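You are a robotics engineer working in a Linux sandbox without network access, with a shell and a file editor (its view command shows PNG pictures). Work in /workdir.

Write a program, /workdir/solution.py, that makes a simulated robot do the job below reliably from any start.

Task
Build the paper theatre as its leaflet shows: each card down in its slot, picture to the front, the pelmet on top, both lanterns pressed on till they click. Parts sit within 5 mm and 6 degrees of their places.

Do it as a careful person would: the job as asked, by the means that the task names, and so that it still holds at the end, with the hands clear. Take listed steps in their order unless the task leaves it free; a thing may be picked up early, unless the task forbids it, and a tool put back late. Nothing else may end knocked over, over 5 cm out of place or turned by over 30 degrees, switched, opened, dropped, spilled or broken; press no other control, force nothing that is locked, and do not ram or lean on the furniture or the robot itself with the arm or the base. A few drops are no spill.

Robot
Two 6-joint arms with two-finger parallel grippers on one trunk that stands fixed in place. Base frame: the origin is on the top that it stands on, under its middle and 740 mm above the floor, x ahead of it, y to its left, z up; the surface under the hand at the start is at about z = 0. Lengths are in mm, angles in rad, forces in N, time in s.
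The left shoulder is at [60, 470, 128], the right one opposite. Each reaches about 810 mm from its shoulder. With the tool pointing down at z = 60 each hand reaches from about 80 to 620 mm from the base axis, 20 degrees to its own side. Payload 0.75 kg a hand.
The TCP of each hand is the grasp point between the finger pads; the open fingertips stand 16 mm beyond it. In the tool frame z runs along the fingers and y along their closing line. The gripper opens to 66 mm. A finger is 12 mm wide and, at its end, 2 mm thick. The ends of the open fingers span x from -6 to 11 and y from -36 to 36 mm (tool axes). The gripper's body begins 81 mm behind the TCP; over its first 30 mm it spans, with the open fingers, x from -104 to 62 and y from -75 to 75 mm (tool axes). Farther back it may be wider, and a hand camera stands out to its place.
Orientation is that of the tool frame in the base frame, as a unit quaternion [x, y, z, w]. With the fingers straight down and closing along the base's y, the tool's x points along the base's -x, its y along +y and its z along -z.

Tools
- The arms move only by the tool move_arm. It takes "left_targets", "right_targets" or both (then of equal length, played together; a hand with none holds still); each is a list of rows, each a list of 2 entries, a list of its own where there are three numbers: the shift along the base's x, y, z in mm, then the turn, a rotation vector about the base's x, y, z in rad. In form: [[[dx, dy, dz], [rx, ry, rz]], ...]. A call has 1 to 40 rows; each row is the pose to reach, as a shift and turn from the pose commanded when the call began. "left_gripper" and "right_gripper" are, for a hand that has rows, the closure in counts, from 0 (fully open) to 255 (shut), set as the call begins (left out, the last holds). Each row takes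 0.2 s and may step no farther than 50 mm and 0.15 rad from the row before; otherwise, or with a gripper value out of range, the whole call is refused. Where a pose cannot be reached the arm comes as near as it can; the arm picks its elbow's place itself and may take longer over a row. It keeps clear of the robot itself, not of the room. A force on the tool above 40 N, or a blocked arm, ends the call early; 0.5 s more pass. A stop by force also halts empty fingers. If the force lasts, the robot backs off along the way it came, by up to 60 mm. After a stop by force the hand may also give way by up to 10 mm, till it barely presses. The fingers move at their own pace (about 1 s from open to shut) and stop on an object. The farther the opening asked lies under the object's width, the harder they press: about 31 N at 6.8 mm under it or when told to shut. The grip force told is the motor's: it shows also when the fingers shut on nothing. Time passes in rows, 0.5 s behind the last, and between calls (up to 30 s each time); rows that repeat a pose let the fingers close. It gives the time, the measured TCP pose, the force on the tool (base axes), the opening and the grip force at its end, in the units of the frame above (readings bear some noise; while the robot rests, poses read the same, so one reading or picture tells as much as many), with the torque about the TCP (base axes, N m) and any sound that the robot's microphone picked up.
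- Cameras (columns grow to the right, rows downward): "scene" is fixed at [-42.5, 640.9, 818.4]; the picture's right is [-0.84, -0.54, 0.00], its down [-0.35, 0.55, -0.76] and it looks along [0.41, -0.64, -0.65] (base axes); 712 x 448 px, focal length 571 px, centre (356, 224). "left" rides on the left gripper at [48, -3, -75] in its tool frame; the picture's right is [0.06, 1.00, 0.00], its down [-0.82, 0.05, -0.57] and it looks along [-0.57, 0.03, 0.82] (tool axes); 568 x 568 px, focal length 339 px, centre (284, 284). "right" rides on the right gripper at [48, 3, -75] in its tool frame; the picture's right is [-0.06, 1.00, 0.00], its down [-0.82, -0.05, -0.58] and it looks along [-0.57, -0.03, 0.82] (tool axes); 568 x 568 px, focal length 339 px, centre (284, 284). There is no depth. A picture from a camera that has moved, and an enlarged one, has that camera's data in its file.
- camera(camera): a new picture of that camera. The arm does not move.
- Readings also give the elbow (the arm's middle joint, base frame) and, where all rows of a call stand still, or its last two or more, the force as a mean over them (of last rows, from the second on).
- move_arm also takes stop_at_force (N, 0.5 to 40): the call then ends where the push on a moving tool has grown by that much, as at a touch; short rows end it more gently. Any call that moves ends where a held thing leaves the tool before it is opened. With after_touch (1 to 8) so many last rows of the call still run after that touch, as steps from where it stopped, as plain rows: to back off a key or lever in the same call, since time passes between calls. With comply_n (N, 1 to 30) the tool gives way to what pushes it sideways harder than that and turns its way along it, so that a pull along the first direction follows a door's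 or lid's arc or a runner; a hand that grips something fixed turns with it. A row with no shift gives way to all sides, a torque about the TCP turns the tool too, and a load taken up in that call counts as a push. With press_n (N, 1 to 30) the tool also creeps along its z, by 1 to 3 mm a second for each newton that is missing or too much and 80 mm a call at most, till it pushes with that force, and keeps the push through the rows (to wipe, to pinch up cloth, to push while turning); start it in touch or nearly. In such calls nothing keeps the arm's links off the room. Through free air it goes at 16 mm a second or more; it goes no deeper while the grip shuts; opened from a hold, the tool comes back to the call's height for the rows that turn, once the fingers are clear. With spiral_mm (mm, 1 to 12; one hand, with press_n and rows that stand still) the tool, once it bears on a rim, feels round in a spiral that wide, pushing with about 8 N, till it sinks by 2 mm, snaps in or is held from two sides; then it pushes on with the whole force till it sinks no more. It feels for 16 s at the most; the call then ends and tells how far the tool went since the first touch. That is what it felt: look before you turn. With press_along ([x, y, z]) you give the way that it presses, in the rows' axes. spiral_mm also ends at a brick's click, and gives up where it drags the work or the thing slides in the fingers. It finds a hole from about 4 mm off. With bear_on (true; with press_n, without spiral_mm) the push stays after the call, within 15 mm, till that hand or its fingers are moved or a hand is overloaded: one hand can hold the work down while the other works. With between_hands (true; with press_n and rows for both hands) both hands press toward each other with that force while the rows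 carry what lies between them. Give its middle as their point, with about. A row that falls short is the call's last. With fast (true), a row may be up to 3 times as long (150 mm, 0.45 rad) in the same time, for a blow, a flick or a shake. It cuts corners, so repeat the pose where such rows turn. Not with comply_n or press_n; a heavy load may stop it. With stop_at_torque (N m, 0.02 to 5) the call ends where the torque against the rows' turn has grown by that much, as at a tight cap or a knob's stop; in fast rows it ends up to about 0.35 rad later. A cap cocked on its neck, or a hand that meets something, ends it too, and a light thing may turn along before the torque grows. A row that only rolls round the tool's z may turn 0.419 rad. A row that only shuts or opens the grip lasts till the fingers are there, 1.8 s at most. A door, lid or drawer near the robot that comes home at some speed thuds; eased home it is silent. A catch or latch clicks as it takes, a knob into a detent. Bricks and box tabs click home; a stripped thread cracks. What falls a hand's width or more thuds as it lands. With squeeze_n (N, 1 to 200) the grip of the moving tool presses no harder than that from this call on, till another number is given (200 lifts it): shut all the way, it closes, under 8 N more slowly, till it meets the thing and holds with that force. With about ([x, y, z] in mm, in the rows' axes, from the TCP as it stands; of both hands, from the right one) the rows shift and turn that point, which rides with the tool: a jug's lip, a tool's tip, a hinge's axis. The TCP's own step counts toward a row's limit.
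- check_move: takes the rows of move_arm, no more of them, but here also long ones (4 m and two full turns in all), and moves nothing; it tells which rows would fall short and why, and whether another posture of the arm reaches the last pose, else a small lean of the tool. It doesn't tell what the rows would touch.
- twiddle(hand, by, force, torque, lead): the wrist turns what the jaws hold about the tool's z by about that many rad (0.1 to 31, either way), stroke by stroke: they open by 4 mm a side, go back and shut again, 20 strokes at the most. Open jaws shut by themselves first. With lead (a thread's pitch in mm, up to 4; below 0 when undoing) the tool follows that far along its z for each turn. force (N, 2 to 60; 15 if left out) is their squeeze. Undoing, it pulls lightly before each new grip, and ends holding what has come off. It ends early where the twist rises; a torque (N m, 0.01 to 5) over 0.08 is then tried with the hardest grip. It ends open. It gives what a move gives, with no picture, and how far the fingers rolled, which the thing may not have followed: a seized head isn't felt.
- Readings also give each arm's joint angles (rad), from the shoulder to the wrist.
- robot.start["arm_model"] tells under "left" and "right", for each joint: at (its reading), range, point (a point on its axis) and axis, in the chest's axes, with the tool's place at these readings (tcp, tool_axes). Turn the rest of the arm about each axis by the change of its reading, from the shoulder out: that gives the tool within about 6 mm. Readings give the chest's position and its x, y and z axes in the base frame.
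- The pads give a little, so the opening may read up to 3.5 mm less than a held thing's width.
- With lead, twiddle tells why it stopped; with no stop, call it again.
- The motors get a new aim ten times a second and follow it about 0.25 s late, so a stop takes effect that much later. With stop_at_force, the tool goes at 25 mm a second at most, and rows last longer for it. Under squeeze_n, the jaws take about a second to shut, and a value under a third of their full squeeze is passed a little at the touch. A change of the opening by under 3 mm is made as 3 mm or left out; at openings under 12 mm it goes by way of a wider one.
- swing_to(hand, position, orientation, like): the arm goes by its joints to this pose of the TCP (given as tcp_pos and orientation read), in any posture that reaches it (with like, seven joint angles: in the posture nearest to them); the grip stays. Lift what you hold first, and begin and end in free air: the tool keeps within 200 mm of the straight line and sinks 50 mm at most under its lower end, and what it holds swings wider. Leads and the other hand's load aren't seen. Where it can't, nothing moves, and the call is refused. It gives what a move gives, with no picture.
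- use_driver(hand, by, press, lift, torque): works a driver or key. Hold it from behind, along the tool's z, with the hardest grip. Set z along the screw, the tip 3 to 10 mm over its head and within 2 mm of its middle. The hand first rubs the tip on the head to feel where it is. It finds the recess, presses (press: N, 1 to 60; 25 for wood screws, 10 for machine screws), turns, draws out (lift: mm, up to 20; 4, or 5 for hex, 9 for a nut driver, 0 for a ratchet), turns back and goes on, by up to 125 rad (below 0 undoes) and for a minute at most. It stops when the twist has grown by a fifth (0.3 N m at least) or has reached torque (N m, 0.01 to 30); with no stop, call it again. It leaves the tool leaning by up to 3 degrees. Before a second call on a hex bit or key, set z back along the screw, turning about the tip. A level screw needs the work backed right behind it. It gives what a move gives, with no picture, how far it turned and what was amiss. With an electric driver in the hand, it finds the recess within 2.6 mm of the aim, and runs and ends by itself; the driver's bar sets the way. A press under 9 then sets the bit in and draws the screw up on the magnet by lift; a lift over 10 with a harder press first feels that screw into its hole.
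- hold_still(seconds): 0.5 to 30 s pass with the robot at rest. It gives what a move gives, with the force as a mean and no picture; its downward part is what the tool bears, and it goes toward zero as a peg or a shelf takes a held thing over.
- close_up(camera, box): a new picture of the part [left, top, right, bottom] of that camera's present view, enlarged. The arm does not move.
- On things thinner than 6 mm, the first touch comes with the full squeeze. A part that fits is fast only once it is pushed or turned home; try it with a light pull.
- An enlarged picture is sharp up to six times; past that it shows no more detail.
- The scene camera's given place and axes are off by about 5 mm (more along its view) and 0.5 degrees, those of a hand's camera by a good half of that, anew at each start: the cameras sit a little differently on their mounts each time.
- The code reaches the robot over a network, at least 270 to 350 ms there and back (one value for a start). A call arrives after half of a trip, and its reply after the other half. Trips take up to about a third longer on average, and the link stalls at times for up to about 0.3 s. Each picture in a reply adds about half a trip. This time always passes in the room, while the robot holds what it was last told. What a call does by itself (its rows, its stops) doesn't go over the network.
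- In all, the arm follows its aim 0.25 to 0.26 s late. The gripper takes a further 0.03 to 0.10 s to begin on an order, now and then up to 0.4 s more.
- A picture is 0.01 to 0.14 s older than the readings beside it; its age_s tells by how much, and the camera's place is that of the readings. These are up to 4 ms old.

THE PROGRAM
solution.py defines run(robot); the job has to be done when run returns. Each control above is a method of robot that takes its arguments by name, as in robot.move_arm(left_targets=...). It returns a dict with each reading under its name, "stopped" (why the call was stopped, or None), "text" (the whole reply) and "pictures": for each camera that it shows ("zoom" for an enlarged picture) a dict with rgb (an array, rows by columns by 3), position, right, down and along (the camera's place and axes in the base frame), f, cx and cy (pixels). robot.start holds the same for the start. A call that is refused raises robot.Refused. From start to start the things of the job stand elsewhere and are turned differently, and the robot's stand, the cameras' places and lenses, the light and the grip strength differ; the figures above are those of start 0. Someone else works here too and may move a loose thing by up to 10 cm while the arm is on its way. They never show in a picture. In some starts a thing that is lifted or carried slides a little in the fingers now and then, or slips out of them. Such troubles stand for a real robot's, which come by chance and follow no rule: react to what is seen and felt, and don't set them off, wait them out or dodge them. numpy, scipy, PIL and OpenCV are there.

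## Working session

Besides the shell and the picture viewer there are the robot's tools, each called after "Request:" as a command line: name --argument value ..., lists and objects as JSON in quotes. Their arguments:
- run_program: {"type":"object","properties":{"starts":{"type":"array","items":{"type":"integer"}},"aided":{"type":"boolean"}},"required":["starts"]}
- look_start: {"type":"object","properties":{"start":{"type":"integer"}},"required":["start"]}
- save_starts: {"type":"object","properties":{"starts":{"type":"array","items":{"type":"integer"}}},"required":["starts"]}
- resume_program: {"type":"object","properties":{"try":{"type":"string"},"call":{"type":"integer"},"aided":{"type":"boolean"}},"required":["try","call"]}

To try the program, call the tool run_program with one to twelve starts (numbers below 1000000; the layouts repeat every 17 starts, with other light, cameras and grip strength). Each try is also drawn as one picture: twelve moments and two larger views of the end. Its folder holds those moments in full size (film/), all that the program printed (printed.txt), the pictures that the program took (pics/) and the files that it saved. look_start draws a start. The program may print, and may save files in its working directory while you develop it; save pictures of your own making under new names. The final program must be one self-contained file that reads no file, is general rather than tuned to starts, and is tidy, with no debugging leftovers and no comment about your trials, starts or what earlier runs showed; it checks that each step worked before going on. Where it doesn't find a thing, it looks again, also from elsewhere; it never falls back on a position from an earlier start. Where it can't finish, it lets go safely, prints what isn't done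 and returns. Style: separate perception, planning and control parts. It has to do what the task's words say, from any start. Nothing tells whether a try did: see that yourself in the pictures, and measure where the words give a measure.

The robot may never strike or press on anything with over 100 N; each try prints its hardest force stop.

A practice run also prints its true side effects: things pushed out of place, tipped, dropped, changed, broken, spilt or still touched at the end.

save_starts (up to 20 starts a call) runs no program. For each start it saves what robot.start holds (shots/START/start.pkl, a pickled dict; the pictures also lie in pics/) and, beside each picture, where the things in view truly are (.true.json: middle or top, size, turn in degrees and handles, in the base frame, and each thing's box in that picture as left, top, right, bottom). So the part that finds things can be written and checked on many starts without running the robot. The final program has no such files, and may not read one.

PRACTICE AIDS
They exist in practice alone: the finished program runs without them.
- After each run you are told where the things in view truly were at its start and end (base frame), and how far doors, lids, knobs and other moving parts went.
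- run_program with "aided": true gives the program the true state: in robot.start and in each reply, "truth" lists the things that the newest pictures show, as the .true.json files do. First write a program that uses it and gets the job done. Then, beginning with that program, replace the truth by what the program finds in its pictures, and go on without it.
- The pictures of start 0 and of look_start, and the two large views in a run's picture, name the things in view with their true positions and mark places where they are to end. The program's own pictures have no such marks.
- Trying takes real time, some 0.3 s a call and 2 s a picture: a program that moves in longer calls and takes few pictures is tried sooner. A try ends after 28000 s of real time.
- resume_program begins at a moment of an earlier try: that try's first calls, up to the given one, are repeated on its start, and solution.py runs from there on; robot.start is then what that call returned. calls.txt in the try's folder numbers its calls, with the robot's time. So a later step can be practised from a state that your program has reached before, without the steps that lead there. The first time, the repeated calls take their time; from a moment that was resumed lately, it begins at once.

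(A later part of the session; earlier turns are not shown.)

```bash
cd /workdir && cat src/0_head.py src/g_plan.py
```

```text
"""Builds the paper theatre: lanterns, cards and pelmet, in the order of its leaflet."""
import functools
import itertools
from dataclasses import dataclass, replace

import cv2
import numpy as np
from scipy.optimize import least_squares, minimize
from scipy.spatial import ConvexHull
from scipy.spatial.distance import cdist
from scipy.spatial.transform import Rotation
# ======================================================================================================
# Planning: where things are, how to take them and where to look from
# ======================================================================================================

ARM_SIGN = {'left': 1, 'right': -1}
FULL_OPENING = 66.0
HOVER = 4.0             # between a part and its place, before it goes in
HEADROOM = 20.0         # between a travelling hand and the tallest thing
ELBOW_ROOM = 65.0       # between an elbow's axis and a wall
NEAREST_WALL = 620.0    # to either side of the trunk
RACK_TO_WALL = 315.0    # from the middle of the right rack
STRETCHED = 0.7         # an elbow's angle under which friction alone reads as nearly a force that stops the arm
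FIELD = 0.8             # the tangent of half a hand camera's field of view
NOWHERE = np.zeros((0, 3))
TRUNK = Solid.round(np.r_[ring(40, 0), ring(40, 900)][::4])
TABLE = Solid.round(box([-500, 1000], [-1000, 1000], [-50, 0]))
WALL = Solid.round(box([-500, 1000], [-1, 1], [0, 900]))
ARM_BASES = [Solid.round(np.vstack(rings)[::4] + [60, sign * 470, 0]) for sign in (1, -1)
             for rings in ((ring(105, 0), ring(105, 10), ring(62, 82)), (ring(50, 82), ring(50, 160)))]
FIXTURES = [TRUNK, TABLE] + ARM_BASES


class Trouble(Exception):
    """A step could not be done."""


class Misjudged(Trouble):
    """A closer look has shown that a step must be planned anew."""


FAULTS = (Trouble, ArithmeticError, LookupError, ValueError, cv2.error)


@dataclass(eq=False)
class Thing:
    """A board on the table, or a part and the board that it stands on."""
    kind: object
    local: np.ndarray
    board: object = None

    @property
    def pose(self):
        return self.local if self.board is None else self.board.pose @ self.local

    @property
    def solid(self):
        return self.kind.solid.moved(self.pose)


class World:
    def __init__(self):
        self.stage, self.cards, self.pelmet, self.things, self.surveyed = None, [], None, [], False
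        self.walls = [-NEAREST_WALL, NEAREST_WALL]

    def floors_at(self, point):
        """The heights of what a lantern with its middle here may rest on: a board, the table or, at an edge, either."""
        boards = [thing for thing in self.things if isinstance(thing.kind, Board)]
        outside = [(board.kind.height, board.solid.distance(np.r_[point[:2], 8][None], 10)) for board in boards]
        return {height for height, by in outside if by < 6} | ({0.0} if all(by > 2 for _, by in outside) else set())

    def solids(self, *without):
        return [thing.solid for thing in self.things if thing not in without]

    def obstacles(self, *without):
        return FIXTURES + [WALL.moved(pose(Y * y)) for y in self.walls] + self.solids(*without)

    def card_points(self, *without):
        """A cloud over the cards, which are too thin to be met by one over the hand."""
        cards = [thing for thing in self.cards if thing in self.things and thing not in without]
        return np.vstack([NOWHERE] + [apply(card.pose, card.kind.skin) for card in cards])

    def ceiling(self):
        tallest = max(card.height for card, *_ in CARD_STEPS) + STAGE_TOP
        return max([tallest] + [solid.corners[:, 2].max() for solid in self.solids()]) + HEADROOM


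def clearance(points, solids, limit=25.0):
    return min(solid.distance(points, limit) for solid in solids)


def between(start, end, step):
    """Poses along the straight way, without the first."""
    way = gap(start, end)
    count = max(1, int(np.ceil(max(np.linalg.norm(way[:3]), 300 * np.linalg.norm(way[3:])) / step)))
    return [nudged(start, way * i / count) for i in range(1, count + 1)]


def swept(skin, poses, step=15.0):
    along = poses[:1] + [at for start, end in zip(poses, poses[1:]) for at in between(start, end, step)]
    return np.vstack([apply(at, skin) for at in along])


def raised(tool, ceiling):
    """The tool's pose, straight up from this one, at which the whole hand is over the ceiling."""
    return shifted(tool, Z * max(0.0, ceiling - apply(tool, FINGERTIP)[2] + 10))


def elbow_room(world, calibration, joints):
    return np.diff([world.walls[0], calibration.chain.walk(joints)[1][2, 1], world.walls[1]]).min()


def posture(world, calibration, tool):
    """The joint angles for a tool pose, or None. The elbow is up and bent, the wrist bent and off the waist's axis."""
    wrist = apply(tool, [0, 0, -200]) - calibration.chain.points[0]
    waist = np.arctan2(wrist[1], wrist[0])
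    roll = (waist - np.arctan2(-tool[1, 0], -tool[0, 0]) + np.pi) % (2 * np.pi) - np.pi
    mirror = np.sign(calibration.chain.axes[0, 2])
    joints = calibration.joints(tool, np.array([mirror * waist, 0, 1.6, 0, 1.4, mirror * np.clip(roll, -2.8, 2.8)]))
    if joints is None or joints[2] < 0.55 or joints[4] < 0.3 or abs(joints[3]) > 1.6 or np.hypot(*wrist[:2]) < 70:
        return None
    limits = calibration.chain.limits
    within = (joints > limits[:, 0] + 0.12).all() and (joints < limits[:, 1] - 0.12).all()
    return joints if within and elbow_room(world, calibration, joints) > ELBOW_ROOM else None


def arm_points(calibration, joints):
    """A sparse cloud over the hand and along the arm's links."""
    _, places, _ = calibration.chain.walk(joints)
    links = np.r_[np.linspace(places[1], places[2], 5), np.linspace(places[2], places[4], 8)]
    return np.r_[links, apply(calibration.tool(joints), hand_skin(FULL_OPENING)[::12])]


def apart(points, others):
    return cdist(points, others).min(initial=np.inf) > 65


def straight(calibration, joints, tools, step):
    """The joint angles that take the tool through these poses in straight lines."""
    path = []
    for start, end in zip([calibration.tool(joints)] + tools, tools):
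        for tool in between(start, end, step):
            joints = calibration.joints(tool, joints)
            if joints is None:
                raise Trouble('an arm cannot reach that far')
            path.append(joints)
    return path


def ascent(calibration, joints, ceiling, step):
    """The joint angles that take the fingertips straight up over the ceiling. The hand leans toward its shoulder as
    far as it must to get there."""
    high = raised(calibration.tool(joints), ceiling)
    tip = apply(high, FINGERTIP)
    axis = unit(np.cross(tip - calibration.chain.points[0], Z))
    for lean in np.radians(range(0, 41, 8)):
        tool = pose(tip, turn(axis * lean)) @ pose(-tip) @ high
        top = calibration.joints(tool, joints)
        if top is not None and top[2] > min(joints[2], 0.5) - 0.01:
            return straight(calibration, joints, [tool], step)
    raise Trouble('an arm cannot rise far enough')


def route(world, calibration, start, goal):
    """The joint angles that take an empty hand from one posture to another, over everything if need be, or None."""
    if goal is None:
        return None
    obstacles, skin = world.obstacles(), hand_skin(FULL_OPENING)
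    ends = [calibration.tool(start), calibration.tool(goal)]
    room = min([25] + [clearance(apply(tool, skin), obstacles, 35) - 8 for tool in ends])
    least = min(ELBOW_ROOM, elbow_room(world, calibration, start)) - 8
    ceilings = [0] * world.surveyed + [world.ceiling() + extra for extra in (0, 30, 70)]
    for by_hub, ceiling in itertools.product((False, True), ceilings):
        try:
            up, down = [[joints] + ascent(calibration, joints, ceiling, 40) for joints in (start, goal)]
        except Trouble:
            continue
        halfway = (up[-1] + down[-1]) / 2
        stops = [up[-1]] + [np.r_[min(halfway[0], 0.9), -0.1, 1.6, 0, 1.6, halfway[5]]] * by_hub + [down[-1]]
        across = [joints for first, last in zip(stops, stops[1:])
                  for joints in np.linspace(first, last, int(np.abs(first - last).max() / 0.11) + 3)]
        path = up + across + down[::-1]
        if (clearance(swept(skin, [calibration.tool(joints) for joints in across], 30), obstacles) >= max(room, 12)
                and min(elbow_room(world, calibration, joints) for joints in path) > least):
            return [joints for before, joints in zip(path, path[1:]) if np.abs(joints - before).max() > 1e-4] or [goal]
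    return None


def looking(calibration, target, azimuth_deg, elevation_deg, distance, lift_deg=0.0, roll_deg=0.0):
    """The tool pose whose camera sees the target from the front, or from this far round to the left of it."""
    azimuth, elevation, lift, roll = np.radians([azimuth_deg, elevation_deg, lift_deg, roll_deg])
    along = np.array([np.cos(azimuth) * np.cos(elevation), -np.sin(azimuth) * np.cos(elevation), -np.sin(elevation)])
    right = unit(np.cross(Z, along))
    rotation = np.c_[right, np.cross(along, right), along] @ turn(Z * roll) @ turn(-X * lift)
    return pose(target - along * distance, rotation) @ inverse(calibration.mount)


def free_posture(world, calibration, tool):
    """The joint angles for a pose at which the hand and arm are well clear of everything, or None."""
    hand = apply(tool, hand_skin(FULL_OPENING))
    lowest = 60 if world.surveyed else world.ceiling()
    if hand[:, 0].min() < -70 or hand[:, 2].min() < lowest or clearance(hand, world.obstacles(), 35) < 35:
        return None
    joints = posture(world, calibration, tool)
    if joints is None or joints[2] < STRETCHED or abs(joints[5]) > 2.4:
        return None
    if posture(world, calibration, raised(tool, world.ceiling())) is None:
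        return None
    return joints if TRUNK.distance(arm_points(calibration, joints)[:13], 60) >= 60 else None


def vantages(world, calibration, edges, solids, avoid=NOWHERE, framing=NOWHERE, elevations=(22, 34, 48),
             azimuths=range(-70, 71, 14), clear=0.85):
    """Postures from which these edges are seen well, the best first. The arm keeps clear of the points to avoid,
    and the picture takes in the points to frame."""
    target, ranked = (edges.points.min(0) + edges.points.max(0)) / 2, []
    for azimuth, elevation, distance in itertools.product(azimuths, elevations, (190, 240, 300, 370, 450)):
        eye = (looking(calibration, target, azimuth, elevation, distance) @ calibration.mount)[:3, 3]
        merit = edges.seen_from(eye, solids + [TRUNK]).mean() - (azimuth / 90) ** 2 - distance / 1500 - elevation / 250
        ranked += [(merit - abs(roll) / 1500, azimuth, elevation, distance, roll) for roll in (0, -55, 55)]
    for _, azimuth, elevation, distance, roll in sorted(ranked, reverse=True):
        tool = looking(calibration, target, azimuth, elevation, distance, 8, roll)
        camera = tool @ calibration.mount
        framed = apply(inverse(camera), framing)
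        if (edges.seen_from(camera[:3, 3], finger_solids(tool, FULL_OPENING)).mean() < clear
                or (np.abs(framed[:, :2]) > FIELD * framed[:, 2:]).any()):
            continue
        joints = free_posture(world, calibration, tool)
        if joints is not None and apart(arm_points(calibration, joints), avoid):
            yield joints


def survey_postures(world, calibration, sign, stage):
    """Postures that see the stage from near by, each as unlike the earlier ones as may be."""
    options = []
    for azimuth, elevation, roll in itertools.product((20, 45, 65, 80, 95, 110), (33, 43, 55, 70), (0, -40, 40)):
        tools = (looking(calibration, stage[:3, 3], sign * azimuth, elevation, distance, 10, roll)
                 for distance in (260, 300, 340, 390, 440))
        postures = (free_posture(world, calibration, tool) for tool in tools)
        options += itertools.islice((joints for joints in postures if joints is not None), 1)
    chosen = [np.mean(options, axis=0)]
    while options:
        novelty = cdist(options, chosen).min(1)
        chosen.append(options.pop(novelty.argmax() if len(chosen) > 1 else novelty.argmin()))
        yield chosen[-1]


def pinching(point, sign, tilt):
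    """The tool's pose in a card's frame, with the fingertips at this point. The hand leans toward its own side."""
    rotation = turn(-X * sign * tilt) @ np.c_[sign * Y, sign * X, -Z]
    return pose(point, rotation) @ pose(-FINGERTIP)


@dataclass
class Transfer:
    """How a part goes from where it stands to its place."""
    side: str
    hold: np.ndarray     # the part's pose in the tool's frame
    start: np.ndarray    # the part's pose as it is taken
    height: float = 0.0          # of the part's frame while it is carried
    taking: np.ndarray = None    # clouds of where the arm passes as it takes the part, and as it places it
    placing: np.ndarray = None

    def tool(self, where):
        return where @ inverse(self.hold)

    def aloft(self, where):
        return self.tool(shifted(where, Z * (self.height - where[2, 3])))


def access(world, calibration, tool, part, opening, most=6.0):
    """How much room the hand has as it comes straight down to a pose, less a toll for a stretched or twisted arm,
    and the arm's postures there and above. None if it is out of reach."""
    path, postures = [tool, raised(tool, world.ceiling())], []
    for at in path:
        postures.append(posture(world, calibration, at))
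        if postures[-1] is None:
            return None
    room = min(clearance(swept(hand_skin(opening), path), world.obstacles(part), most),
               clearance(world.card_points(part), hand_solids(tool, opening), most))
    return room - 4 * max(0.0, 1.0 - min(joints[2] for joints in postures)) - 0.2 * abs(postures[0][5]), postures


def plan_transfer(world, calibrations, permits, part, goal):
    """The arm, grip, tilt and carrying height that leave the most room, of those that the robot permits."""
    kind, ranked = part.kind, []
    for (side, calibration), (rank, point), tilt in itertools.product(calibrations.items(), enumerate(kind.grips), kind.tilts):
        grip = pinching(point, ARM_SIGN[side], tilt)
        placing = access(world, calibration, goal @ grip, part, kind.opening)
        for start in (part.pose @ pose(rotation=turn(Z * yaw)) for yaw in kind.yaws if placing):
            taking = access(world, calibration, start @ grip, part, kind.span)
            if taking:
                merit = min(taking[0], placing[0]) + 0.1 * taking[0] - kind.toll * tilt - 0.3 * rank
                ranked.append((merit, Transfer(side, inverse(grip), start), taking[1], placing[1]))
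    tallest = max(thing.solid.corners[:, 2].max() for thing in world.things if world.stage in (thing, thing.board))
    for _, transfer, taking, placing in sorted(ranked, key=lambda entry: -entry[0]):
        calibration = calibrations[transfer.side]
        load = np.r_[hand_skin(kind.opening)[::3], apply(transfer.hold, kind.skin)]
        for transfer.height in np.arange(tallest + TAB_DEPTH + 22, world.ceiling() + 45, 10):
            way = [transfer.aloft(transfer.start), transfer.aloft(goal)]
            if clearance(swept(load, way), world.obstacles(part)) >= 18:
                break
        aloft = [posture(world, calibration, tool) for tool in way]
        if all(joints is not None for joints in aloft) and permits(transfer.side, transfer.tool(transfer.start)):
            transfer.taking = np.vstack([arm_points(calibration, joints) for joints in taking + aloft[:1]])
            transfer.placing = np.vstack([arm_points(calibration, joints) for joints in placing + aloft[1:]])
            return transfer
    raise Trouble(f'neither arm can take the {kind.name} to its place')


def upright(where):
    return where[2, 2] > 0.9


def clearings(world, part, room):
    """Spots on the table before the stage that have this much room."""
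    spots = [apply(world.stage.pose, [x, y, -STAGE_TOP]) for x in (-125, -165) for y in (-40, -100, 0, 60, 150)]
    others = [solid for solid in world.obstacles(part) if solid is not TABLE]
    return [spot for spot in spots if clearance(np.array([spot + 10 * Z]), others, room) >= room]


def lying_grip(lean_deg, flip):
    """The tool's pose in the frame of a lying lantern, with the hand leaning toward its cap."""
    rotation = turn(Y * np.radians(lean_deg)) @ np.c_[flip * Z, -flip * Y, X]
    return pose(Z * 7 + 3.5 * rotation[:, 2], rotation) @ pose(-FINGERTIP)


def plan_righting(world, calibrations, permits, part):
    """How to take a lying lantern and the pose to set it down in: steep enough to fall on its base, or else
    lying again, where the hand can lean toward its cap."""
    obstacles = world.obstacles(part)

    def ease(side, tool):
        """Above zero where the hand can come down to this pose."""
        if clearance(apply(tool, BODY_SKIN), obstacles) < 10:
            return -1.0
        reached = access(world, calibrations[side], shifted(tool, Z * 3), part, LANTERN.span, 3)
        return reached[0] - 0.3 / reached[1][0][4] if reached else -1.0

    sides = sorted(calibrations, key=lambda side: -ARM_SIGN[side] * part.pose[1, 3])
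    starts, takings = [part.pose @ pose(rotation=turn(Z * roll)) for roll in np.radians([0, 15, -15])], []
    for side, lean, flip in itertools.product(sides, (45, 35, 25, 15, 0, -15, -30), (1, -1)):
        grip = lying_grip(lean, flip)
        usable = (start for start in starts if ease(side, start @ grip) > 0 and permits(side, start @ grip))
        takings += [(lean, Transfer(side, inverse(grip), start)) for start in itertools.islice(usable, 1)]
    ways = [(min(lean + tilt, 90), transfer) for lean, transfer in takings for tilt in (50, 40) if lean + tilt > 62]
    ways += [(0, transfer) for lean, transfer in sorted(takings, key=lambda entry: abs(entry[0]))]
    for rise, transfer in ways:
        ranked = []
        for spot, heading in itertools.product(clearings(world, part, 40)[:3], LANTERN.yaws):
            goal = resting(*spot[:2], 0.0, heading) @ pose(Z * 7, turn(-Y * np.radians(rise))) @ pose(-Z * 7)
            goal = shifted(goal, -Z * apply(goal, LANTERN.body)[:, 2].min())
            tools = [transfer.tool(goal)] + [goal @ lying_grip(35, -1)] * (not rise)
            ranked.append((min(ease(transfer.side, tool) for tool in tools), goal))
        for merit, goal in sorted(ranked, key=lambda entry: -entry[0]):
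            if merit > 0 and permits(transfer.side, transfer.tool(goal)):
                return transfer, goal
    raise Trouble('a lantern lies out of reach')
```

```bash
cd /workdir && cat src/h_control.py src/i_crew.py
```

```text
# ======================================================================================================
# Control: the arms, their grippers and their cameras
# ======================================================================================================

PLAY = np.array([0.002, 0.017, 0.007, 0.002, 0.003, 0.002])   # how far friction lets each joint trail its aim
ROW_SHIFT, ROW_TURN, MOST_ROWS = 48.0, 0.14, 40
SINKING_DRAG = 8.0    # N: the most that friction alone shows of upward force while a hand sinks
FIRM_TOUCH = 14.0     # N beyond that


class Link:
    """The robot, its latest readings and the clicks that it has heard."""

    def __init__(self, robot):
        self.robot, self.readings, self.clicks = robot, robot.start, 0

    def call(self, name, **arguments):
        try:
            reply = getattr(self.robot, name)(**arguments)
        except self.robot.Refused as refusal:
            raise Trouble(f'the robot refused a call: {refusal}') from refusal
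        if 'left_tcp_pos' in reply:
            self.readings = reply
        self.clicks += any(sound in str(reply.get('heard')) for sound in ('click', 'snap'))
        note('HEARD', reply['heard']) if reply.get('heard') else None
        return reply


def camera_pose(picture):
    axes = np.c_[picture['right'], picture['down'], picture['along']]
    return pose(picture['position'], Rotation.from_matrix(axes).as_matrix())


class Arm:
    """One arm. Its poses are true ones: it makes up for its calibration and for the friction in its joints."""

    def __init__(self, link, side):
        start = link.robot.start
        self.link, self.side = link, side
        self.chain = Chain(start['arm_model'][side], pose(start['chest position']))
        self.lens = View(start['pictures'][side], None)
        self.calibration = Calibration(self.chain, inverse(self.told_tool()) @ camera_pose(start['pictures'][side]))
        self.aim = self.joints
        self.sag = np.zeros(6)

    def read(self, name):
        return np.array(self.link.readings[f'{self.side}_{name}'])

    def told_tool(self):
        return pose(self.read('tcp_pos'), Rotation.from_quat(self.read('orientation')).as_matrix())

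    @property
    def joints(self):
        """The joint angles, worked out from the tool's pose, which is read more finely."""
        angles = self.read('joint angles')[self.chain.moving]
        solved = self.chain.solve(self.told_tool(), angles)
        return angles if solved is None else solved

    @property
    def tool(self):
        return self.calibration.tool(self.joints)

    @property
    def opening(self):
        return float(self.read('gripper_width'))

    def look(self, points=None, margin=20.0):
        """A new view, enlarged to these points if any are given."""
        camera = self.calibration.camera(self.joints)
        if points is None:
            return View(self.link.call('camera', camera=self.side)['pictures'][self.side], camera)
        pixels = self.lens.pixels(apply(inverse(camera), points + margin * unit(points - points.mean(0))))
        half = np.clip(np.ptp(pixels, axis=0).max() / 2, self.lens.size[0] / 10, self.lens.size[0] / 2)
        middle = np.clip((pixels.min(0) + pixels.max(0)) / 2, half, self.lens.size - half)
        corners = [int(value) for value in np.r_[middle - half, middle + half]]
        return View(self.link.call('close_up', camera=self.side, box=corners)['pictures']['zoom'], camera)

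    def rows_between(self, start, end):
        """Joint aims from one to the other, no farther apart than rows may be."""
        for count in itertools.count(1):
            aims = np.linspace(start, end, count + 1)
            tools = [self.chain.forward(aim) for aim in aims]
            steps = np.array([gap(*pair) for pair in zip(tools, tools[1:])]).reshape(-1, 2, 3)
            if (np.linalg.norm(steps, axis=2) < [ROW_SHIFT, ROW_TURN]).all():
                return list(aims[1:])

    def targets(self, aims):
        """The rows that lead from the present command through these joint aims."""
        origin, rows = self.chain.forward(self.aim), [np.zeros((2, 3))]
        for aim in aims:
            shift, rotvec = gap(origin, self.chain.forward(aim)).reshape(2, 3)
            alike = [rotvec, rotvec - 2 * np.pi * unit(rotvec)]
            rows.append(np.array([shift, min(alike, key=lambda other: np.linalg.norm(other - rows[-1][1]))]))
        return {f'{self.side}_targets': [row.tolist() for row in rows[1:]]}

    def may_pass(self, postures):
        """Asks the robot whether it would take the arm through these postures."""
        aims = [aim for start, end in zip([self.aim] + postures, postures) for aim in np.linspace(start, end, 11)[1:]]
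        return not any('fall short' in key for key in self.link.call('check_move', **self.targets(aims)))

    def send(self, aims, **options):
        """Commands these joint aims, in as many calls as it takes."""
        rows = [row for start, end in zip([self.aim] + aims, aims) for row in self.rows_between(start, end)]
        for first in range(0, len(rows), MOST_ROWS):
            batch, lead = rows[first:first + MOST_ROWS], self.aim - self.joints
            reply = self.link.call('move_arm', **self.targets(batch), **options)
            if any('out of reach' in key for key in reply):
                self.aim = self.joints + np.clip(lead, -PLAY, PLAY)
                raise Trouble(f'the {self.side} arm is barred from where it was sent')
            self.aim = self.joints if reply['stopped'] else batch[-1]
            if reply['stopped']:
                break
        return reply

    def closure(self, opening):
        if opening is None:
            return {}
        return {f'{self.side}_gripper': int(np.clip(round(255 * (1 - opening / FULL_OPENING)), 0, 255))}

    def grip(self, opening, rows=2, **options):
        self.send([self.aim] * rows, **self.closure(opening), **options)

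    def drive(self, path, free=True, rest=1, **options):
        """Takes the joints through these angles, leading each by its play. In free air it learns how they sag."""
        joints, aims = self.joints, []
        lead = np.clip((self.aim - joints - self.sag) / PLAY, -1, 1)
        for goal in path:
            before, lead = lead, np.where(np.abs(goal - joints) > 0.0005, np.sign(goal - joints), lead)
            if not aims and np.abs((lead - before) * PLAY).max() > 0.01:
                aims.append(joints + self.sag + lead * PLAY)
            aims.append(goal + self.sag + lead * PLAY)
            joints = goal
        reply = self.send(aims + aims[-1:] * rest, **options)
        if reply['stopped']:
            raise Trouble(f'the {self.side} arm was {reply["stopped"]}')
        if free:
            self.sag = self.sag + 0.7 * np.where(np.abs(lead) == 1, joints - self.joints, 0)

    def follow(self, tools, step=40.0, **options):
        """Moves the tool through these poses in straight lines."""
        self.drive(straight(self.calibration, self.joints, tools, step), **options)

    def nudge(self, point, shift, rotvec=(0, 0, 0)):
        """Shifts a point that rides with the tool. The wrist follows turns only coarsely, so none is added unasked."""
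        command, jacobian = self.chain.jacobian(self.aim)
        at = self.calibration.tool(self.aim) @ pose(point)
        slopes = np.array([gap(at, self.calibration.tool(self.aim + step) @ pose(point))[:3]
                           for step in 1e-3 * np.linalg.inv(jacobian).T]).T * 1e3
        change = np.r_[np.linalg.solve(slopes[:, :3], shift - slopes[:, 3:] @ rotvec), rotvec]
        aim = self.chain.solve(nudged(command, change), self.aim)
        if aim is None:
            raise Trouble(f'the {self.side} arm cannot reach that far')
        rows = list(np.linspace(self.aim, aim, int(np.linalg.norm(shift) / 2.5) + 2)[1:])
        return self.send(rows + [aim])

    def miss(self, tool, point):
        """The shift and turn that would bring the tool, at a point that rides with it, to this pose."""
        return gap(self.tool @ pose(point), tool @ pose(point))

    def sidle(self, shift, across):
        """Makes good a shift along one direction by way of the waist, which moves most finely."""
        tangent = unit(np.cross(Z, self.tool[:3, 3] - self.chain.points[0]))
        step = np.clip(shift / (tangent @ across), -4, 4)
        self.nudge(FINGERTIP, tangent * (step + 0.3 * np.sign(step)))

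    def trim(self, tool, point, across, leeway=(0.02, 0.02, 0.02)):
        """Comes down close to a pose, turned as that within the leeway, and sets it right along one direction."""
        self.follow([shifted(tool, Z * 3)], step=12)
        for count in range(12):
            miss = self.miss(tool, point)
            note('    trim', miss * [1, 1, 1, 57, 57, 57])
            turns, sideways = np.abs(miss[3:]) / leeway, abs(miss[:3] @ np.cross(Z, across))
            if count < 8 and (turns.max() > 1 or miss[2] < -3.5 or sideways > 1.8):
                self.nudge(point, miss[:3] * [0.8, 0.8, 0.6 * (miss[2] < -1.5)], miss[3:] * (turns > 0.6))
            elif abs(miss[:3] @ across) > 0.6:
                self.sidle(miss[:3] @ across, across)
            else:
                break

    def bears(self, force=0.0):
        return self.read('contact_force')[2] > SINKING_DRAG + force

    def lower(self, point, target, slack=1.0, steer=0.5, leeway=0.0):
        """Lowers a point that rides with the tool to a target, or till it bears on something, and steers out this
        share of any drift beyond the leeway. Gives what is left."""
        now, lag = apply(self.tool, point), 0.0
        stride = max(3.0, 0.01 * np.linalg.norm(now[:2] - self.chain.points[0, :2]))
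        for _ in range(int((now[2] - target[2]) / stride) + 8):
            if now[2] < target[2] + 0.8 or lag > 1.5 * slack * stride or self.bears(FIRM_TOUCH):
                break
            step, drift = min(stride, now[2] - target[2] + 1), (now - target)[:2]
            stopped = self.nudge(point, np.r_[steer * (np.clip(drift, -leeway, leeway) - drift), -step])['stopped']
            before, now = now, apply(self.tool, point)
            lag = np.inf if stopped else max(0.0, lag + step + now[2] - before[2]) * self.bears()
            note('    lower', now - target, lag, self.read('contact_force'))
        return now[2] - target[2]

    def press(self, point, target, force):
        """Presses a point that rides with the tool down toward a target, till this force or a click."""
        clicks = self.link.clicks
        for _ in range(22):
            miss = target - apply(self.tool, point)
            if self.link.clicks > clicks or self.bears(force) or miss[2] > 0:
                break
            if self.nudge(point, np.r_[miss[:2] - np.clip(miss[:2], -0.4, 0.4), -1.3])['stopped']:
                break
            note('    press', apply(self.tool, point) - target, self.opening, self.read('contact_force'))
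# ======================================================================================================
# The job: both arms together, and getting to know the table
# ======================================================================================================

SURVEY_VIEWS = 7
LOOKOUTS = [('right', 290, -110), ('left', 290, 110), ('right', 330, -330), ('left', 330, 330)]


def note(*words):
    pass


def persist(action, tries=3):
    """Does something again if it runs into trouble."""
    for _ in range(tries - 1):
        try:
            return action()
        except Trouble as trouble:
            note('AGAIN', trouble)
    return action()


class Crew:
    """Both arms, and what they know of the table."""

    def __init__(self, robot):
        self.link = Link(robot)
        self.arms = {side: Arm(self.link, side) for side in ARM_SIGN}
        self.world = World()

    def calibrations(self):
        return {side: arm.calibration for side, arm in self.arms.items()}

    def other(self, arm):
        return self.arms['left' if arm.side == 'right' else 'right']

    def arm_beside(self, where):
        return self.arms['left' if where[1, 3] > self.world.stage.pose[1, 3] else 'right']

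    def hiders(self, viewer, *without):
        """What may stand in this arm's line of sight."""
        other = self.other(viewer)
        return (self.world.solids(self.world.stage, *without) + [TRUNK] + finger_solids(viewer.tool, viewer.opening)
                + hand_solids(other.tool, other.opening))

    def rise(self, arm):
        if raised(arm.tool, self.world.ceiling())[2, 3] - arm.tool[2, 3] > 15:
            path = straight(arm.calibration, arm.joints, [shifted(arm.tool, Z * 15)], 25)
            arm.drive(path + ascent(arm.calibration, path[-1], self.world.ceiling(), 25), free=False)

    def permits(self, side, tool):
        """Whether the robot's own guard, which is wider than an arm's base, lets the hand come down to this pose."""
        if clearance(apply(tool, hand_skin(FULL_OPENING)), ARM_BASES, 60) >= 60:
            return True
        arm = self.arms[side]
        nearer = shifted(tool, 5 * unit((arm.chain.points[0] - tool[:3, 3]) * [1, 1, 0]) - 3 * Z)
        postures = [posture(self.world, arm.calibration, at) for at in (raised(nearer, self.world.ceiling()), nearer)]
        return all(joints is not None for joints in postures) and arm.may_pass(postures)

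    def park(self, arm):
        parked = pose([280, ARM_SIGN[arm.side] * 480, 290], np.c_[-X, Y, -Z])
        self.travel(arm, posture(self.world, arm.calibration, parked), make_way=False, rest=0)

    def travel(self, arm, goal, opening=FULL_OPENING, make_way=True, rest=4):
        """Takes an empty hand over everything to this posture; the other arm makes way if it must."""
        for tries_left in (2, 1, 0):
            path, other = route(self.world, arm.calibration, arm.joints, goal), self.other(arm)
            if not path:
                raise Trouble(f'the {arm.side} arm has no clear way')
            passed = np.vstack([arm_points(arm.calibration, joints) for joints in path[::2] + [goal]])
            if make_way and not apart(passed, arm_points(other.calibration, other.joints)):
                self.park(other)
            arm.sag = np.zeros(6)
            try:
                arm.drive(path, rest=rest, **arm.closure(opening))
                break
            except Trouble:
                if not tries_left or arm.joints[2] > STRETCHED + 0.25:
                    raise
        if np.abs(arm.miss(arm.calibration.tool(goal), FINGERTIP) / spread(45, 12)).max() > 1:
            raise Trouble(f'the {arm.side} arm did not get where it was sent')

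    def within_reach(self, arm, goals):
        """Those of these postures that the arm has a way to, each from where it then is."""
        return (goal for goal in goals if route(self.world, arm.calibration, arm.joints, goal))

    def vantages(self, arm, edges, solids=(), *limits, **demands):
        return self.within_reach(arm, vantages(self.world, arm.calibration, edges, list(solids), *limits, **demands))

    def viewers(self, edges, solids=()):
        """Brings the hands' cameras, one after the other, to see these edges. Yields each arm."""
        nearer = self.arm_beside(pose(edges.points.mean(0)))
        for arm in (nearer, self.other(nearer)):
            goal = next(self.vantages(arm, edges, solids, elevations=(38, 50, 62)), None)
            if goal is not None:
                self.travel(arm, goal)
                yield arm

    def stage_seen(self, arm, hiders):
        """The stage's pose as this arm's camera has it, or None. It is searched for widely if it has been moved."""
        stage = self.world.stage
        found = find_stage(arm.look(stage.solid.corners, 10), stage.pose, hiders, 6)
        return find_stage(arm.look(), stage.pose, hiders, 110) if found is None else found


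class Survey:
    """Finds the stage, learns the arms' errors from it, and finds the racks."""

    def __init__(self, crew):
        self.crew, self.world = crew, crew.world

    def discover_stage(self):
        for side, x, y in LOOKOUTS:
            arm, near = self.crew.arms[side], placement(x, y, 0, STAGE_TOP)
            tool = looking(arm.calibration, near[:3, 3], 35 * ARM_SIGN[side], 68, 430, 8)
            for goal in self.crew.within_reach(arm, [posture(self.world, arm.calibration, tool)]):
                self.crew.travel(arm, goal)
                found = discover_stage(arm.look(), near)
                if found is not None:
                    return level(found)
        raise Trouble('the stage is nowhere in sight')

    def calibrate(self, arm, stage):
        """Learns the arm's errors from views of the stage. Gives the stage's pose as this arm has it."""
        calibration, views, sightings = arm.calibration, [], []
        for goal in self.crew.within_reach(arm, survey_postures(self.world, calibration, ARM_SIGN[arm.side], stage)):
            self.crew.travel(arm, goal)
            view, joints = arm.look(), arm.joints
            views.append(view)
            mounted = calibration.learn_mount(views, arm.opening)
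            view.camera = calibration.camera(joints)
            seen = sight_stage(view, stage, finger_solids(arm.tool, arm.opening)) if mounted else None
            if seen is None:
                note('not seen', mounted)
                if len(views) - len(sightings) > 5:
                    break
                continue
            sightings.append((joints, *seen))
            stage, misfits = calibration.learn_arm(sightings, stage)
            if misfits.max() > 25:
                raise Trouble('the stage has been moved')
            if len(sightings) == SURVEY_VIEWS:
                note('calibrate', arm.side, stage[:3, 3], misfits)
                return stage
        raise Trouble(f'the {arm.side} camera does not see the stage well enough')

    def find_racks(self):
        racks = {}
        for side, aside in (('left', 240), ('right', -240), ('left', 400), ('right', -400)):
            arm, near = self.crew.arms[side], self.world.stage.pose @ pose([20, aside, RACK_TOP - STAGE_TOP])
            goal = next(self.crew.vantages(arm, RACK.rim.moved(near)), None)
            if goal is None:
                continue
            self.crew.travel(arm, goal)
            view = arm.look()
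            found, share, number = max([(*find_board(view, rack_edges(number), near, 160, 21), number)
                                        for number in {0, 1} - set(racks)], key=lambda entry: entry[1])
            note('rack', number, found[:3, 3], share)
            if share > 0.5:
                racks[number] = Thing(RACK, level(found, RACK_TOP))
            if len(racks) == 2:
                return racks
        raise Trouble('the racks are not in sight')

    def calibrate_arms(self):
        """Calibrates both arms by the stage, which must stand still meanwhile. Gives its pose."""
        right, left = self.crew.arms['right'], self.crew.arms['left']
        for arm in (right, left):
            arm.calibration.adopt(np.zeros(18))
        self.crew.park(left)
        stage = self.calibrate(right, self.discover_stage())
        last_post = right.joints
        stage_for_left = self.calibrate(left, stage)
        left.calibration.base = stage @ inverse(stage_for_left) @ left.calibration.base
        self.crew.travel(right, last_post)
        if find_stage(right.look(), stage, finger_solids(right.tool, right.opening), 4) is None:
            raise Trouble('the stage has been moved')
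        return stage

    def carry_out(self):
        world = self.world
        world.stage = Thing(STAGE, persist(self.calibrate_arms))
        world.things.append(world.stage)
        racks = persist(self.find_racks)
        world.cards = [Thing(card, pose([*slot, 0]), racks[rack]) for card, rack, slot, _ in CARD_STEPS]
        world.pelmet = Thing(PELMET, pose(PELMET_SLOT), racks[1])
        world.things += [racks[0], racks[1], *world.cards, world.pelmet]
        world.walls[0] = min(world.walls[0], racks[1].pose[1, 3] - RACK_TO_WALL)
        world.surveyed = True
```

```bash
cd /workdir && cat src/j_job.py
```

```text
# ======================================================================================================
# The job: taking each part to its place
# ======================================================================================================


class Handling:
    """One arm takes a part up, carries it and sets it down."""

    def __init__(self, crew, part, transfer):
        self.crew, self.world, self.part, self.kind, self.transfer = crew, crew.world, part, part.kind, transfer
        self.arm = crew.arms[transfer.side]
        note('plan', self.kind.name, self.arm.side, 'tilt', np.degrees(np.arccos(-self.transfer.tool(transfer.start)[2, 2])), transfer.height)

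    @property
    def held(self):
        return self.arm.tool @ self.transfer.hold

    def holds(self):
        return -2.2 < self.arm.opening - self.kind.thickness < 2.5

    def over_part(self, where, gap_over):
        """The tool's pose straight above its grip on the part at this pose, with the fingertips this far over it."""
        taking = self.transfer.tool(where)
        top = self.kind.solid.moved(where).corners[:, 2].max()
        return shifted(taking, Z * (top - apply(taking, FINGERTIP)[2] + gap_over))

    def approach(self, where, opening):
        tool = raised(self.over_part(where, 0), self.world.ceiling())
        self.crew.travel(self.arm, posture(self.world, self.arm.calibration, tool), opening, make_way=opening is not None, rest=1)

    def sight_lantern(self):
        """Makes sure from close by that the lantern is still there, and learns its place better."""
        self.arm.follow([self.over_part(self.transfer.start, 30)], rest=2)
        middle, looks = apply(self.part.pose, Z * 7), LanternView(self.arm.look())
        fits = [fit_resting(looks, *middle[:2], floor) for floor in self.world.floors_at(middle)]
        found, share = max(fits, key=lambda fit: looks.gain(fit[0]))
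        note('  sighted', apply(found, Z * 7) - middle, share)
        if share < 0.4:
            raise Trouble('a lantern is not where it was')
        supposed, self.part.local = self.part.pose, found
        if found[:3, 2] @ supposed[:3, 2] < 0.9 or abs(found[2, 3] - supposed[2, 3]) > 1:
            raise Misjudged('a lantern does not lie as it seemed to')
        self.transfer.start = found @ inverse(supposed) @ self.transfer.start

    def grasp(self, where):
        arm, transfer = self.arm, self.transfer
        arm.follow([self.over_part(where, 14)])
        if arm.lower(FINGERTIP, apply(transfer.tool(where), FINGERTIP), slack=1.3) > 5:
            raise Trouble(f'something is in the way of taking the {self.kind.name}')
        if arm.bears(4):
            arm.nudge(FINGERTIP, Z * 4)
        arm.grip(0, 3)
        note('gripped', arm.opening, arm.miss(transfer.tool(where), FINGERTIP) * [1, 1, 1, 57, 57, 57])
        if not self.holds():
            raise Trouble(f'the {self.kind.name} is not where it was')
        slide = gap(np.eye(4), inverse(self.held) @ where)
        transfer.hold = transfer.hold @ twist(slide * [0, 1, 1, 1, 0, 0])

    def take(self):
        self.approach(self.transfer.start, self.kind.span)
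        if self.kind is LANTERN:
            self.sight_lantern()
        self.grasp(self.transfer.start)
        self.world.things.remove(self.part)
        self.withdraw()

    def withdraw(self):
        self.arm.follow([shifted(self.arm.tool, Z * 18)], step=6, free=False, rest=0)

    def carry(self, where):
        self.approach(where, None)

    def let_go(self):
        self.arm.grip(self.kind.opening, 3)
        if self.part not in self.world.things:
            self.world.things.append(self.part)
        self.crew.rise(self.arm)

    def set_down(self, where):
        tool = self.transfer.tool(where)
        self.carry(where)
        self.arm.follow([shifted(tool, Z * (self.kind.depth + 12))], step=20)
        self.arm.lower(FINGERTIP, apply(tool, FINGERTIP) - Z, slack=0.8, steer=0.4)
        self.let_go()

    def abandon(self):
        """Puts the part back if it is still being carried, or else down where it is, and takes the hand away."""
        if self.part not in self.world.things and self.holds():
            try:
                self.withdraw()
                return self.set_down(self.transfer.start)
            except FAULTS:
                self.arm.lower(FINGERTIP, apply(self.arm.tool, FINGERTIP) * [1, 1, 0])
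        self.let_go()


class Righting(Handling):
    """Sets a lying lantern on its base, or lays it where that can be done."""

    def __init__(self, crew, part):
        transfer, self.goal = plan_righting(crew.world, crew.calibrations(), crew.permits, part)
        super().__init__(crew, part, transfer)
        note('righting', self.goal[:3, 3], self.goal[:3, 2])

    def carry_out(self):
        self.take()
        self.part.local = self.goal
        self.set_down(self.goal)


class Errand(Handling):
    """One arm takes a part to its place on the stage, while the other arm's camera watches."""
    attempts = 10

    def __init__(self, crew, part, place):
        self.place = place
        self.stage = crew.world.stage.pose    # as the carrying arm has it
        self.tie = np.eye(4)                  # from the watching arm's world to the carrying arm's
        super().__init__(crew, part, plan_transfer(crew.world, crew.calibrations(), crew.permits, part, self.goal))
        self.viewer = crew.other(self.arm)
        self.post = self.vantage()

    @property
    def goal(self):
        return self.stage @ self.place

    @property
    def mouth(self):
        """The frame in which the part's foot is at the origin just as it begins to go in."""
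        return self.goal @ pose(self.kind.foot + Z * self.kind.depth)

    @property
    def foot(self):
        return apply(self.transfer.hold, self.kind.foot)

    def progress(self):
        return apply(inverse(self.mouth) @ self.arm.tool, self.foot)

    def tool_over_goal(self, gap_under, aside=0.0):
        """The tool's pose with the part this far short of entering."""
        return self.transfer.tool(self.goal @ pose([aside, 0, self.kind.depth + gap_under]))

    def vantage(self, edges=None, **demands):
        """A posture in which the other arm sees the stage and these edges, or else the part over its place."""
        hover = self.tool_over_goal(HOVER)
        hiders = self.world.solids(self.part, self.world.stage) + hand_solids(hover, self.kind.thickness)
        edges = edges or self.kind.edges.moved(hover @ self.transfer.hold)
        avoid = np.r_[self.transfer.placing, apply(hover @ self.transfer.hold, self.kind.solid.corners)]
        stage = apply(self.stage, STAGE.rim.points)
        for joints in self.crew.vantages(self.viewer, edges, hiders, avoid, stage, **demands):
            return joints
        raise Trouble(f'the place of the {self.kind.name} cannot be watched')

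    def watch(self, where):
        """The other camera's view, enlarged round the part at this pose."""
        view = self.viewer.look(apply(where, self.kind.solid.corners))
        view.camera = self.tie @ view.camera
        return view

    def hiders(self, viewer, *without):
        return self.crew.hiders(viewer, *without) + [self.kind.solid.moved(self.held)] * self.holds()

    def see_stage(self):
        """Finds the stage with the watching arm's camera."""
        if np.abs(self.viewer.joints - self.post).max() > 0.1:
            self.crew.travel(self.viewer, self.post, make_way=False)
        found, before = self.crew.stage_seen(self.viewer, self.hiders(self.viewer)), self.world.stage.pose
        if found is None:
            raise Trouble('the stage is not seen')
        self.watched, self.world.stage.local = found, level(found)
        if np.linalg.norm(gap(before, found)[:2]) > 20:
            raise Trouble('the stage has been moved')
        self.adopt_stage(level(found))

    def confirm_stage(self):
        """Finds the stage with the carrying arm's own camera, if that sees enough of it."""
        self.own_view = self.arm.look()
        found = find_stage(self.own_view, self.stage, self.hiders(self.arm), 4)
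        if found is not None and abs(gap(self.stage, found)[5]) < 0.012:
            self.adopt_stage(found)

    def adopt_stage(self, stage):
        self.stage, self.tie = stage, stage @ inverse(self.watched)

    def adopt(self, hold, share):
        note('  held', gap(np.eye(4), inverse(self.transfer.hold) @ hold) * [1, 1, 1, 57, 57, 57], share)
        if share < 0.4:
            raise Trouble(f'the {self.kind.name} is not seen in the hand')
        self.transfer.hold = hold

    def fetch(self):
        crew, viewer, transfer = self.crew, self.viewer, self.transfer
        if apart(arm_points(viewer.calibration, self.post), transfer.taking):
            crew.travel(viewer, self.post, rest=0)
        elif not apart(arm_points(viewer.calibration, viewer.joints), np.r_[transfer.taking, transfer.placing]):
            crew.park(viewer)
        self.take()

    def carry_out(self):
        self.fetch()
        for attempt in range(self.attempts):
            self.carry(self.goal)
            if not self.holds():
                raise Trouble(f'the {self.kind.name} has slipped from the fingers')
            self.measure()
            if self.enter(attempt):
                self.part.board, self.part.local = self.world.stage, self.place
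                self.world.things.append(self.part)
                return self.finish()
            self.withdraw()
        raise Trouble(f'the {self.kind.name} does not go in')


class CardErrand(Errand):
    def carry(self, where):
        """Takes the card over everything to just before a place, where its edge shows against the board."""
        way = [self.transfer.aloft(self.held), self.transfer.aloft(where @ pose(-X * 12))]
        self.arm.follow(way, step=30, rest=2)

    def see_hold(self):
        view = self.watch(self.held)
        self.adopt(*find_held(view, self.kind, self.arm.tool, self.transfer.hold, self.crew.hiders(self.viewer)))

    def measure(self):
        """Finds the stage with both cameras, and the card in the hand."""
        arm, transfer = self.arm, self.transfer
        transfer.hold, _ = find_plane(arm.look(), self.kind, arm.tool, transfer.hold, finger_solids(arm.tool, arm.opening))
        self.see_stage()
        aside = -10 * (self.kind is SKY)    # the sky would hide its slot, the last that shows well from behind
        way = [transfer.aloft(self.goal @ pose(X * aside)), self.tool_over_goal(HOVER + 16, aside)]
        arm.follow(way, step=15, rest=3)
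        self.confirm_stage()
        self.see_hold()

    def proud(self, where):
        """How far the higher end of the card's tab is from home."""
        off = gap(self.goal, where)
        note('  home', off * [1, 1, 1, 57, 57, 57])
        return off[2] + np.linalg.norm(off[3:5]) * self.kind.tab / 2

    def work_in(self, attempt):
        """Lowers the card to its slot and, where it sticks, strokes it along the slot. Tells whether it went down.
        A sinking hand drifts away from its shoulder, so it aims a little short."""
        arm, mouth, foot, sign = self.arm, self.mouth, self.foot, ARM_SIGN[self.arm.side]
        aim = np.array([(0, 0, -1, 1, 0, -2, 2, 0, -1, 1)[attempt] - 0.3, 0.7 * sign, 0])
        arm.trim(shifted(self.tool_over_goal(3), mouth[:3, :3] @ aim), foot, mouth[:3, 0])
        arm.lower(foot, apply(mouth, aim - Z * 5), slack=0.7, steer=0.9, leeway=1.0)
        for stroke in sign * np.array([3, 3, -4, -4, 4, 4]):
            if self.progress()[2] > -3.5:
                arm.nudge(foot, mouth[:3, :3] @ ((aim - self.progress()) * [1.5, 0.4, 0] + [0, stroke, -0.7]))
                note('    stroke', self.progress())
        if self.progress()[2] > -3.5:
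            return False
        self.push_home()
        return True

    def enter(self, attempt):
        """Tells whether the card was got into its slot."""
        if not self.work_in(attempt):
            return False
        self.see_hold()
        return gap(self.goal, self.held)[2] < TAB_DEPTH / 2 and self.proud(self.held) < TAB_DEPTH - 2

    def set_down(self, where):
        """Puts the card into this other slot."""
        self.place = inverse(self.stage) @ where
        self.carry(where)
        self.arm.follow([self.transfer.aloft(where), self.tool_over_goal(HOVER + 16)], step=15)
        for attempt in range(self.attempts):
            if self.work_in(attempt):
                break
            self.withdraw()
        self.let_go()

    def push_home(self):
        self.arm.lower(self.foot, apply(self.mouth, -Z * (TAB_DEPTH - 0.5)), slack=0.8)

    def seen_standing(self):
        """The pose that the card is seen at, and whether it is home there."""
        self.see_stage()
        hiders = self.crew.hiders(self.viewer, self.part)
        found, share = find_standing(self.watch(self.goal), self.kind, self.goal, hiders)
        note('placed', self.kind.name, gap(self.goal, found) * [1, 1, 1, 57, 57, 57], share)
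        return found, share is None or (share > 0.4 and self.proud(found) < 4.5)

    def settle(self):
        self.push_home()

    def finish(self):
        """Lets go, and settles the card again if it is not seen to be home."""
        for tries_left in (3, 2, 1, 0):
            self.let_go()
            found, home = self.seen_standing()
            if home:
                return
            if tries_left:
                self.approach(found, self.kind.opening)
                self.grasp(found)
                self.settle()
        raise Trouble(f'the {self.kind.name} does not stay in its place')


class PelmetErrand(CardErrand):
    """A curtain stands upright or leans as far as its slot lets it, so the pelmet is brought to where their tops are.
    On upright curtains it is top-heavy: it is left with a slight twist, which takes up the play in their slots."""
    TWIST = 0.05

    def __init__(self, crew, part, place):
        self.curtains = crew.world.cards[-2:]
        self.sideways = 0.0    # what the ends that did not go on tell about where the pelmet should be
        super().__init__(crew, part, place)

    def vantage(self):
        left, right = (curtain.kind.edges.moved(curtain.pose) for curtain in self.curtains)
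        azimuths = ARM_SIGN[self.viewer.side] * np.array([70, 76])
        edges = left + right + self.kind.rim.moved(self.goal @ pose(Z * 18))
        return super().vantage(edges, azimuths=azimuths, elevations=(25, 33, 42), clear=0.97)

    def curtain_tops(self):
        """Looks along the curtains. Gives how far the top of each stands behind its slot."""
        self.see_stage()
        corners = np.vstack([curtain.solid.corners for curtain in self.curtains])
        view, tops = self.viewer.look(corners, 15), []
        for curtain in self.curtains:
            near, top = self.watched @ curtain.local, curtain.kind.grips[0] + Z * 20
            found, share = find_standing(view, curtain.kind, near, self.hiders(self.viewer, curtain), reach=2)
            note('  curtain', gap(near, found) * [1, 1, 1, 57, 57, 57], share)
            if not share or share < 0.5:
                raise Trouble('a curtain is not seen in its slot')
            tops.append(apply(inverse(near) @ found, top)[0])
        note('  tops', np.array(tops))
        return np.array(tops)

    def sweep(self, reach):
        """Tips the curtains back with the pelmet's rear face, till their tops have come this far."""
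        arm, foot = self.arm, self.foot
        before = self.tool_over_goal(8, -20)
        arm.follow([before], step=10)
        arm.lower(foot, apply(self.mouth, [-19, 0, -7]), steer=0.6)
        for _ in range(12):
            behind, aside, above = self.progress()
            left = reach - (self.kind.thickness + LEFT_CURTAIN.thickness) / 2 - behind
            if left < 0.4:
                break
            shift = [min(0.8 * left + 0.3, 6), -0.5 * aside, 0] if above < -3 else [0, 0, -3]
            arm.nudge(foot, self.mouth[:3, :3] @ shift)
        note('  swept', self.progress())
        arm.follow([shifted(arm.tool, -8 * self.mouth[:3, 0]), before], step=6, free=False)

    def measure(self):
        """Finds the pelmet in the hand and the curtains' tops, and brings those into line."""
        self.place = pose(PELMET_PLACE)
        self.see_stage()
        self.arm.follow([self.tool_over_goal(HOVER + 12, -12)], step=15, rest=3)
        self.see_hold()
        left, right = self.curtain_tops()
        for reach in (3.8, 4.6, 5.4):
            if abs(left - right) > 1.2:
                self.sweep(reach)
                left, right = self.curtain_tops()
        self.place = pose(PELMET_PLACE + X * (left + right) / 2 + Y * self.sideways, turn(Z * (right - left) / CURTAIN_SPAN))
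        self.arm.follow([self.tool_over_goal(HOVER + 8)], step=15, rest=3)
        self.see_hold()

    def ends(self):
        """How far above the curtains' tops the pelmet's underside is, at the left and at the right."""
        self.see_hold()
        heights = apply(inverse(self.mouth) @ self.held, self.kind.foot + box([0], [94, -94], [0]))[:, 2]
        note('  ends', heights, self.progress())
        return heights

    def enter(self, attempt):
        """Lowers the pelmet a little over both curtains, and if both ends go on, the rest of the way."""
        arm, foot, mouth = self.arm, self.foot, self.mouth
        aside = (0, 0, 0, -0.6, 0.6)[attempt % 5]
        arm.trim(self.tool_over_goal(3, aside), foot, mouth[:3, 0], leeway=(0.012, 0.02, 0.007))
        note('AT', self.progress(), arm.miss(self.tool_over_goal(3), foot)[3:] * 57)
        arm.lower(foot, apply(mouth, [aside, 0, -4.5]), slack=0.5, steer=0.3)
        left, right = self.ends()
        if max(left, right) > -2:
            if min(left, right) < -3:
                self.sideways = np.clip(self.sideways + np.sign(left - right), -2, 2)
            return False
        self.settle()
        return max(self.ends()) < 4 - TAB_DEPTH

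    def settle(self):
        """Pushes the pelmet home, sets the curtains upright with it and twists it."""
        arm = self.arm
        self.push_home()
        self.place = pose(PELMET_PLACE)
        for _ in range(4):
            lean = self.progress()[0]
            if abs(lean) > 0.8:
                arm.sidle(-lean, self.mouth[:3, 0])
        for _ in range(3):
            arm.nudge(self.foot, self.mouth[:3, :3] @ (self.progress() * [-0.7, 0, 0]), Z * self.TWIST / 3)
            note('  twist', self.progress(), gap(self.goal, self.held)[3:] * 57, arm.read('contact_force'))

    def seen_standing(self):
        self.crew.link.call('hold_still', seconds=5)
        left, right = self.curtain_tops()
        near = self.goal @ pose(X * (left + right) / 2, turn(Z * (right - left) / CURTAIN_SPAN))
        found, share = find_standing(self.watch(near), self.kind, near, self.crew.hiders(self.viewer, self.part))
        note('placed', self.kind.name, gap(self.goal, found) * [1, 1, 1, 57, 57, 57], share)
        return found, bool(share) and share > 0.5 and self.proud(found) < 4.5 and abs(left + right) / 2 < 3.5


class LanternErrand(Errand):
    attempts = 14

    def __init__(self, crew, part, place):
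        super().__init__(crew, part, place)
        self.clicks = crew.link.clicks

    def clicked(self):
        return self.crew.link.clicks > self.clicks

    def carry(self, where):
        if np.linalg.norm(gap(self.held, where)[:2]) > 15:
            super().carry(where)
        self.arm.follow([shifted(self.transfer.tool(where), Z * 53)], step=20, rest=2)

    def see_hold(self, view):
        self.adopt(*find_held_lantern([self.own_view, view], self.arm.tool, self.transfer.hold))

    def measure(self):
        """Finds the stage with both cameras, the peg, and the lantern in the hand."""
        self.see_stage()
        self.arm.follow([self.tool_over_goal(18)], step=15, rest=3)
        self.confirm_stage()
        view = self.watch(self.goal @ pose(Z * 14))
        correction = pose(-find_peg(view, self.goal))
        self.tie, view.camera = correction @ self.tie, correction @ view.camera
        self.see_hold(view)

    def on_peg(self):
        self.own_view = self.arm.look()
        self.see_hold(self.watch(self.held))
        note('  home', self.progress())
        return np.hypot(*self.progress()[:2]) < PEG_RADIUS and self.progress()[2] < -3 and upright(self.held)

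    def enter(self, attempt):
        """Lowers the lantern to its peg, bearing on it so lightly that it does not turn in the fingers."""
        arm, foot = self.arm, self.foot
        aside = np.r_[np.zeros((3, 3)), ring(0.8, 0)[::8]][attempt % 7]
        aim = apply(self.mouth, aside + 0.3 * ARM_SIGN[arm.side] * Y)
        arm.lower(foot, aim + Z * 2.5)
        for _ in range(3):
            miss = aim - apply(arm.tool, foot)
            if np.hypot(*miss[:2]) > 0.6 and miss[2] < -0.7:
                arm.nudge(foot, miss * [0.7, 0.7, 0.15])
        before = self.progress()
        arm.nudge(foot, (aim - apply(arm.tool, foot)) * [0.4, 0.4, 1] - Z * 2.5)
        note('PECK', before, self.progress(), arm.read('contact_force'))
        for _ in range(2):
            if self.progress()[2] > -1.5 and arm.bears():
                arm.nudge(foot, (aim - apply(arm.tool, foot)) * [1.5, 1.5, 0] + ARM_SIGN[arm.side] * Y)
                note('  SLIDE', self.progress(), arm.read('contact_force'))
        if self.progress()[2] > -1.5 and arm.bears():
            return False
        arm.lower(foot, aim - Z * 6, slack=0.5, steer=0.0)
        return self.progress()[2] < -3 and self.on_peg()

    def press_home(self):
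        """Presses on the shoulders of the lantern's cap till it clicks."""
        arm = self.arm
        straddling = self.goal @ pinching(Z * 19, ARM_SIGN[arm.side], 0)
        arm.follow([shifted(straddling, Z * 32)], step=12, free=False)
        arm.follow([shifted(straddling, Z * 18)], step=12)
        arm.grip(7.5)
        arm.lower(FINGERTIP, apply(straddling, FINGERTIP), slack=0.5)
        if not self.clicked():
            arm.press(FINGERTIP, apply(self.goal, Z * 13), 27)

    def finish(self):
        for _ in range(4):
            self.arm.grip(LANTERN.opening, 3)
            if self.clicked():
                return self.let_go()
            self.press_home()
        raise Trouble('a lantern does not click')
```

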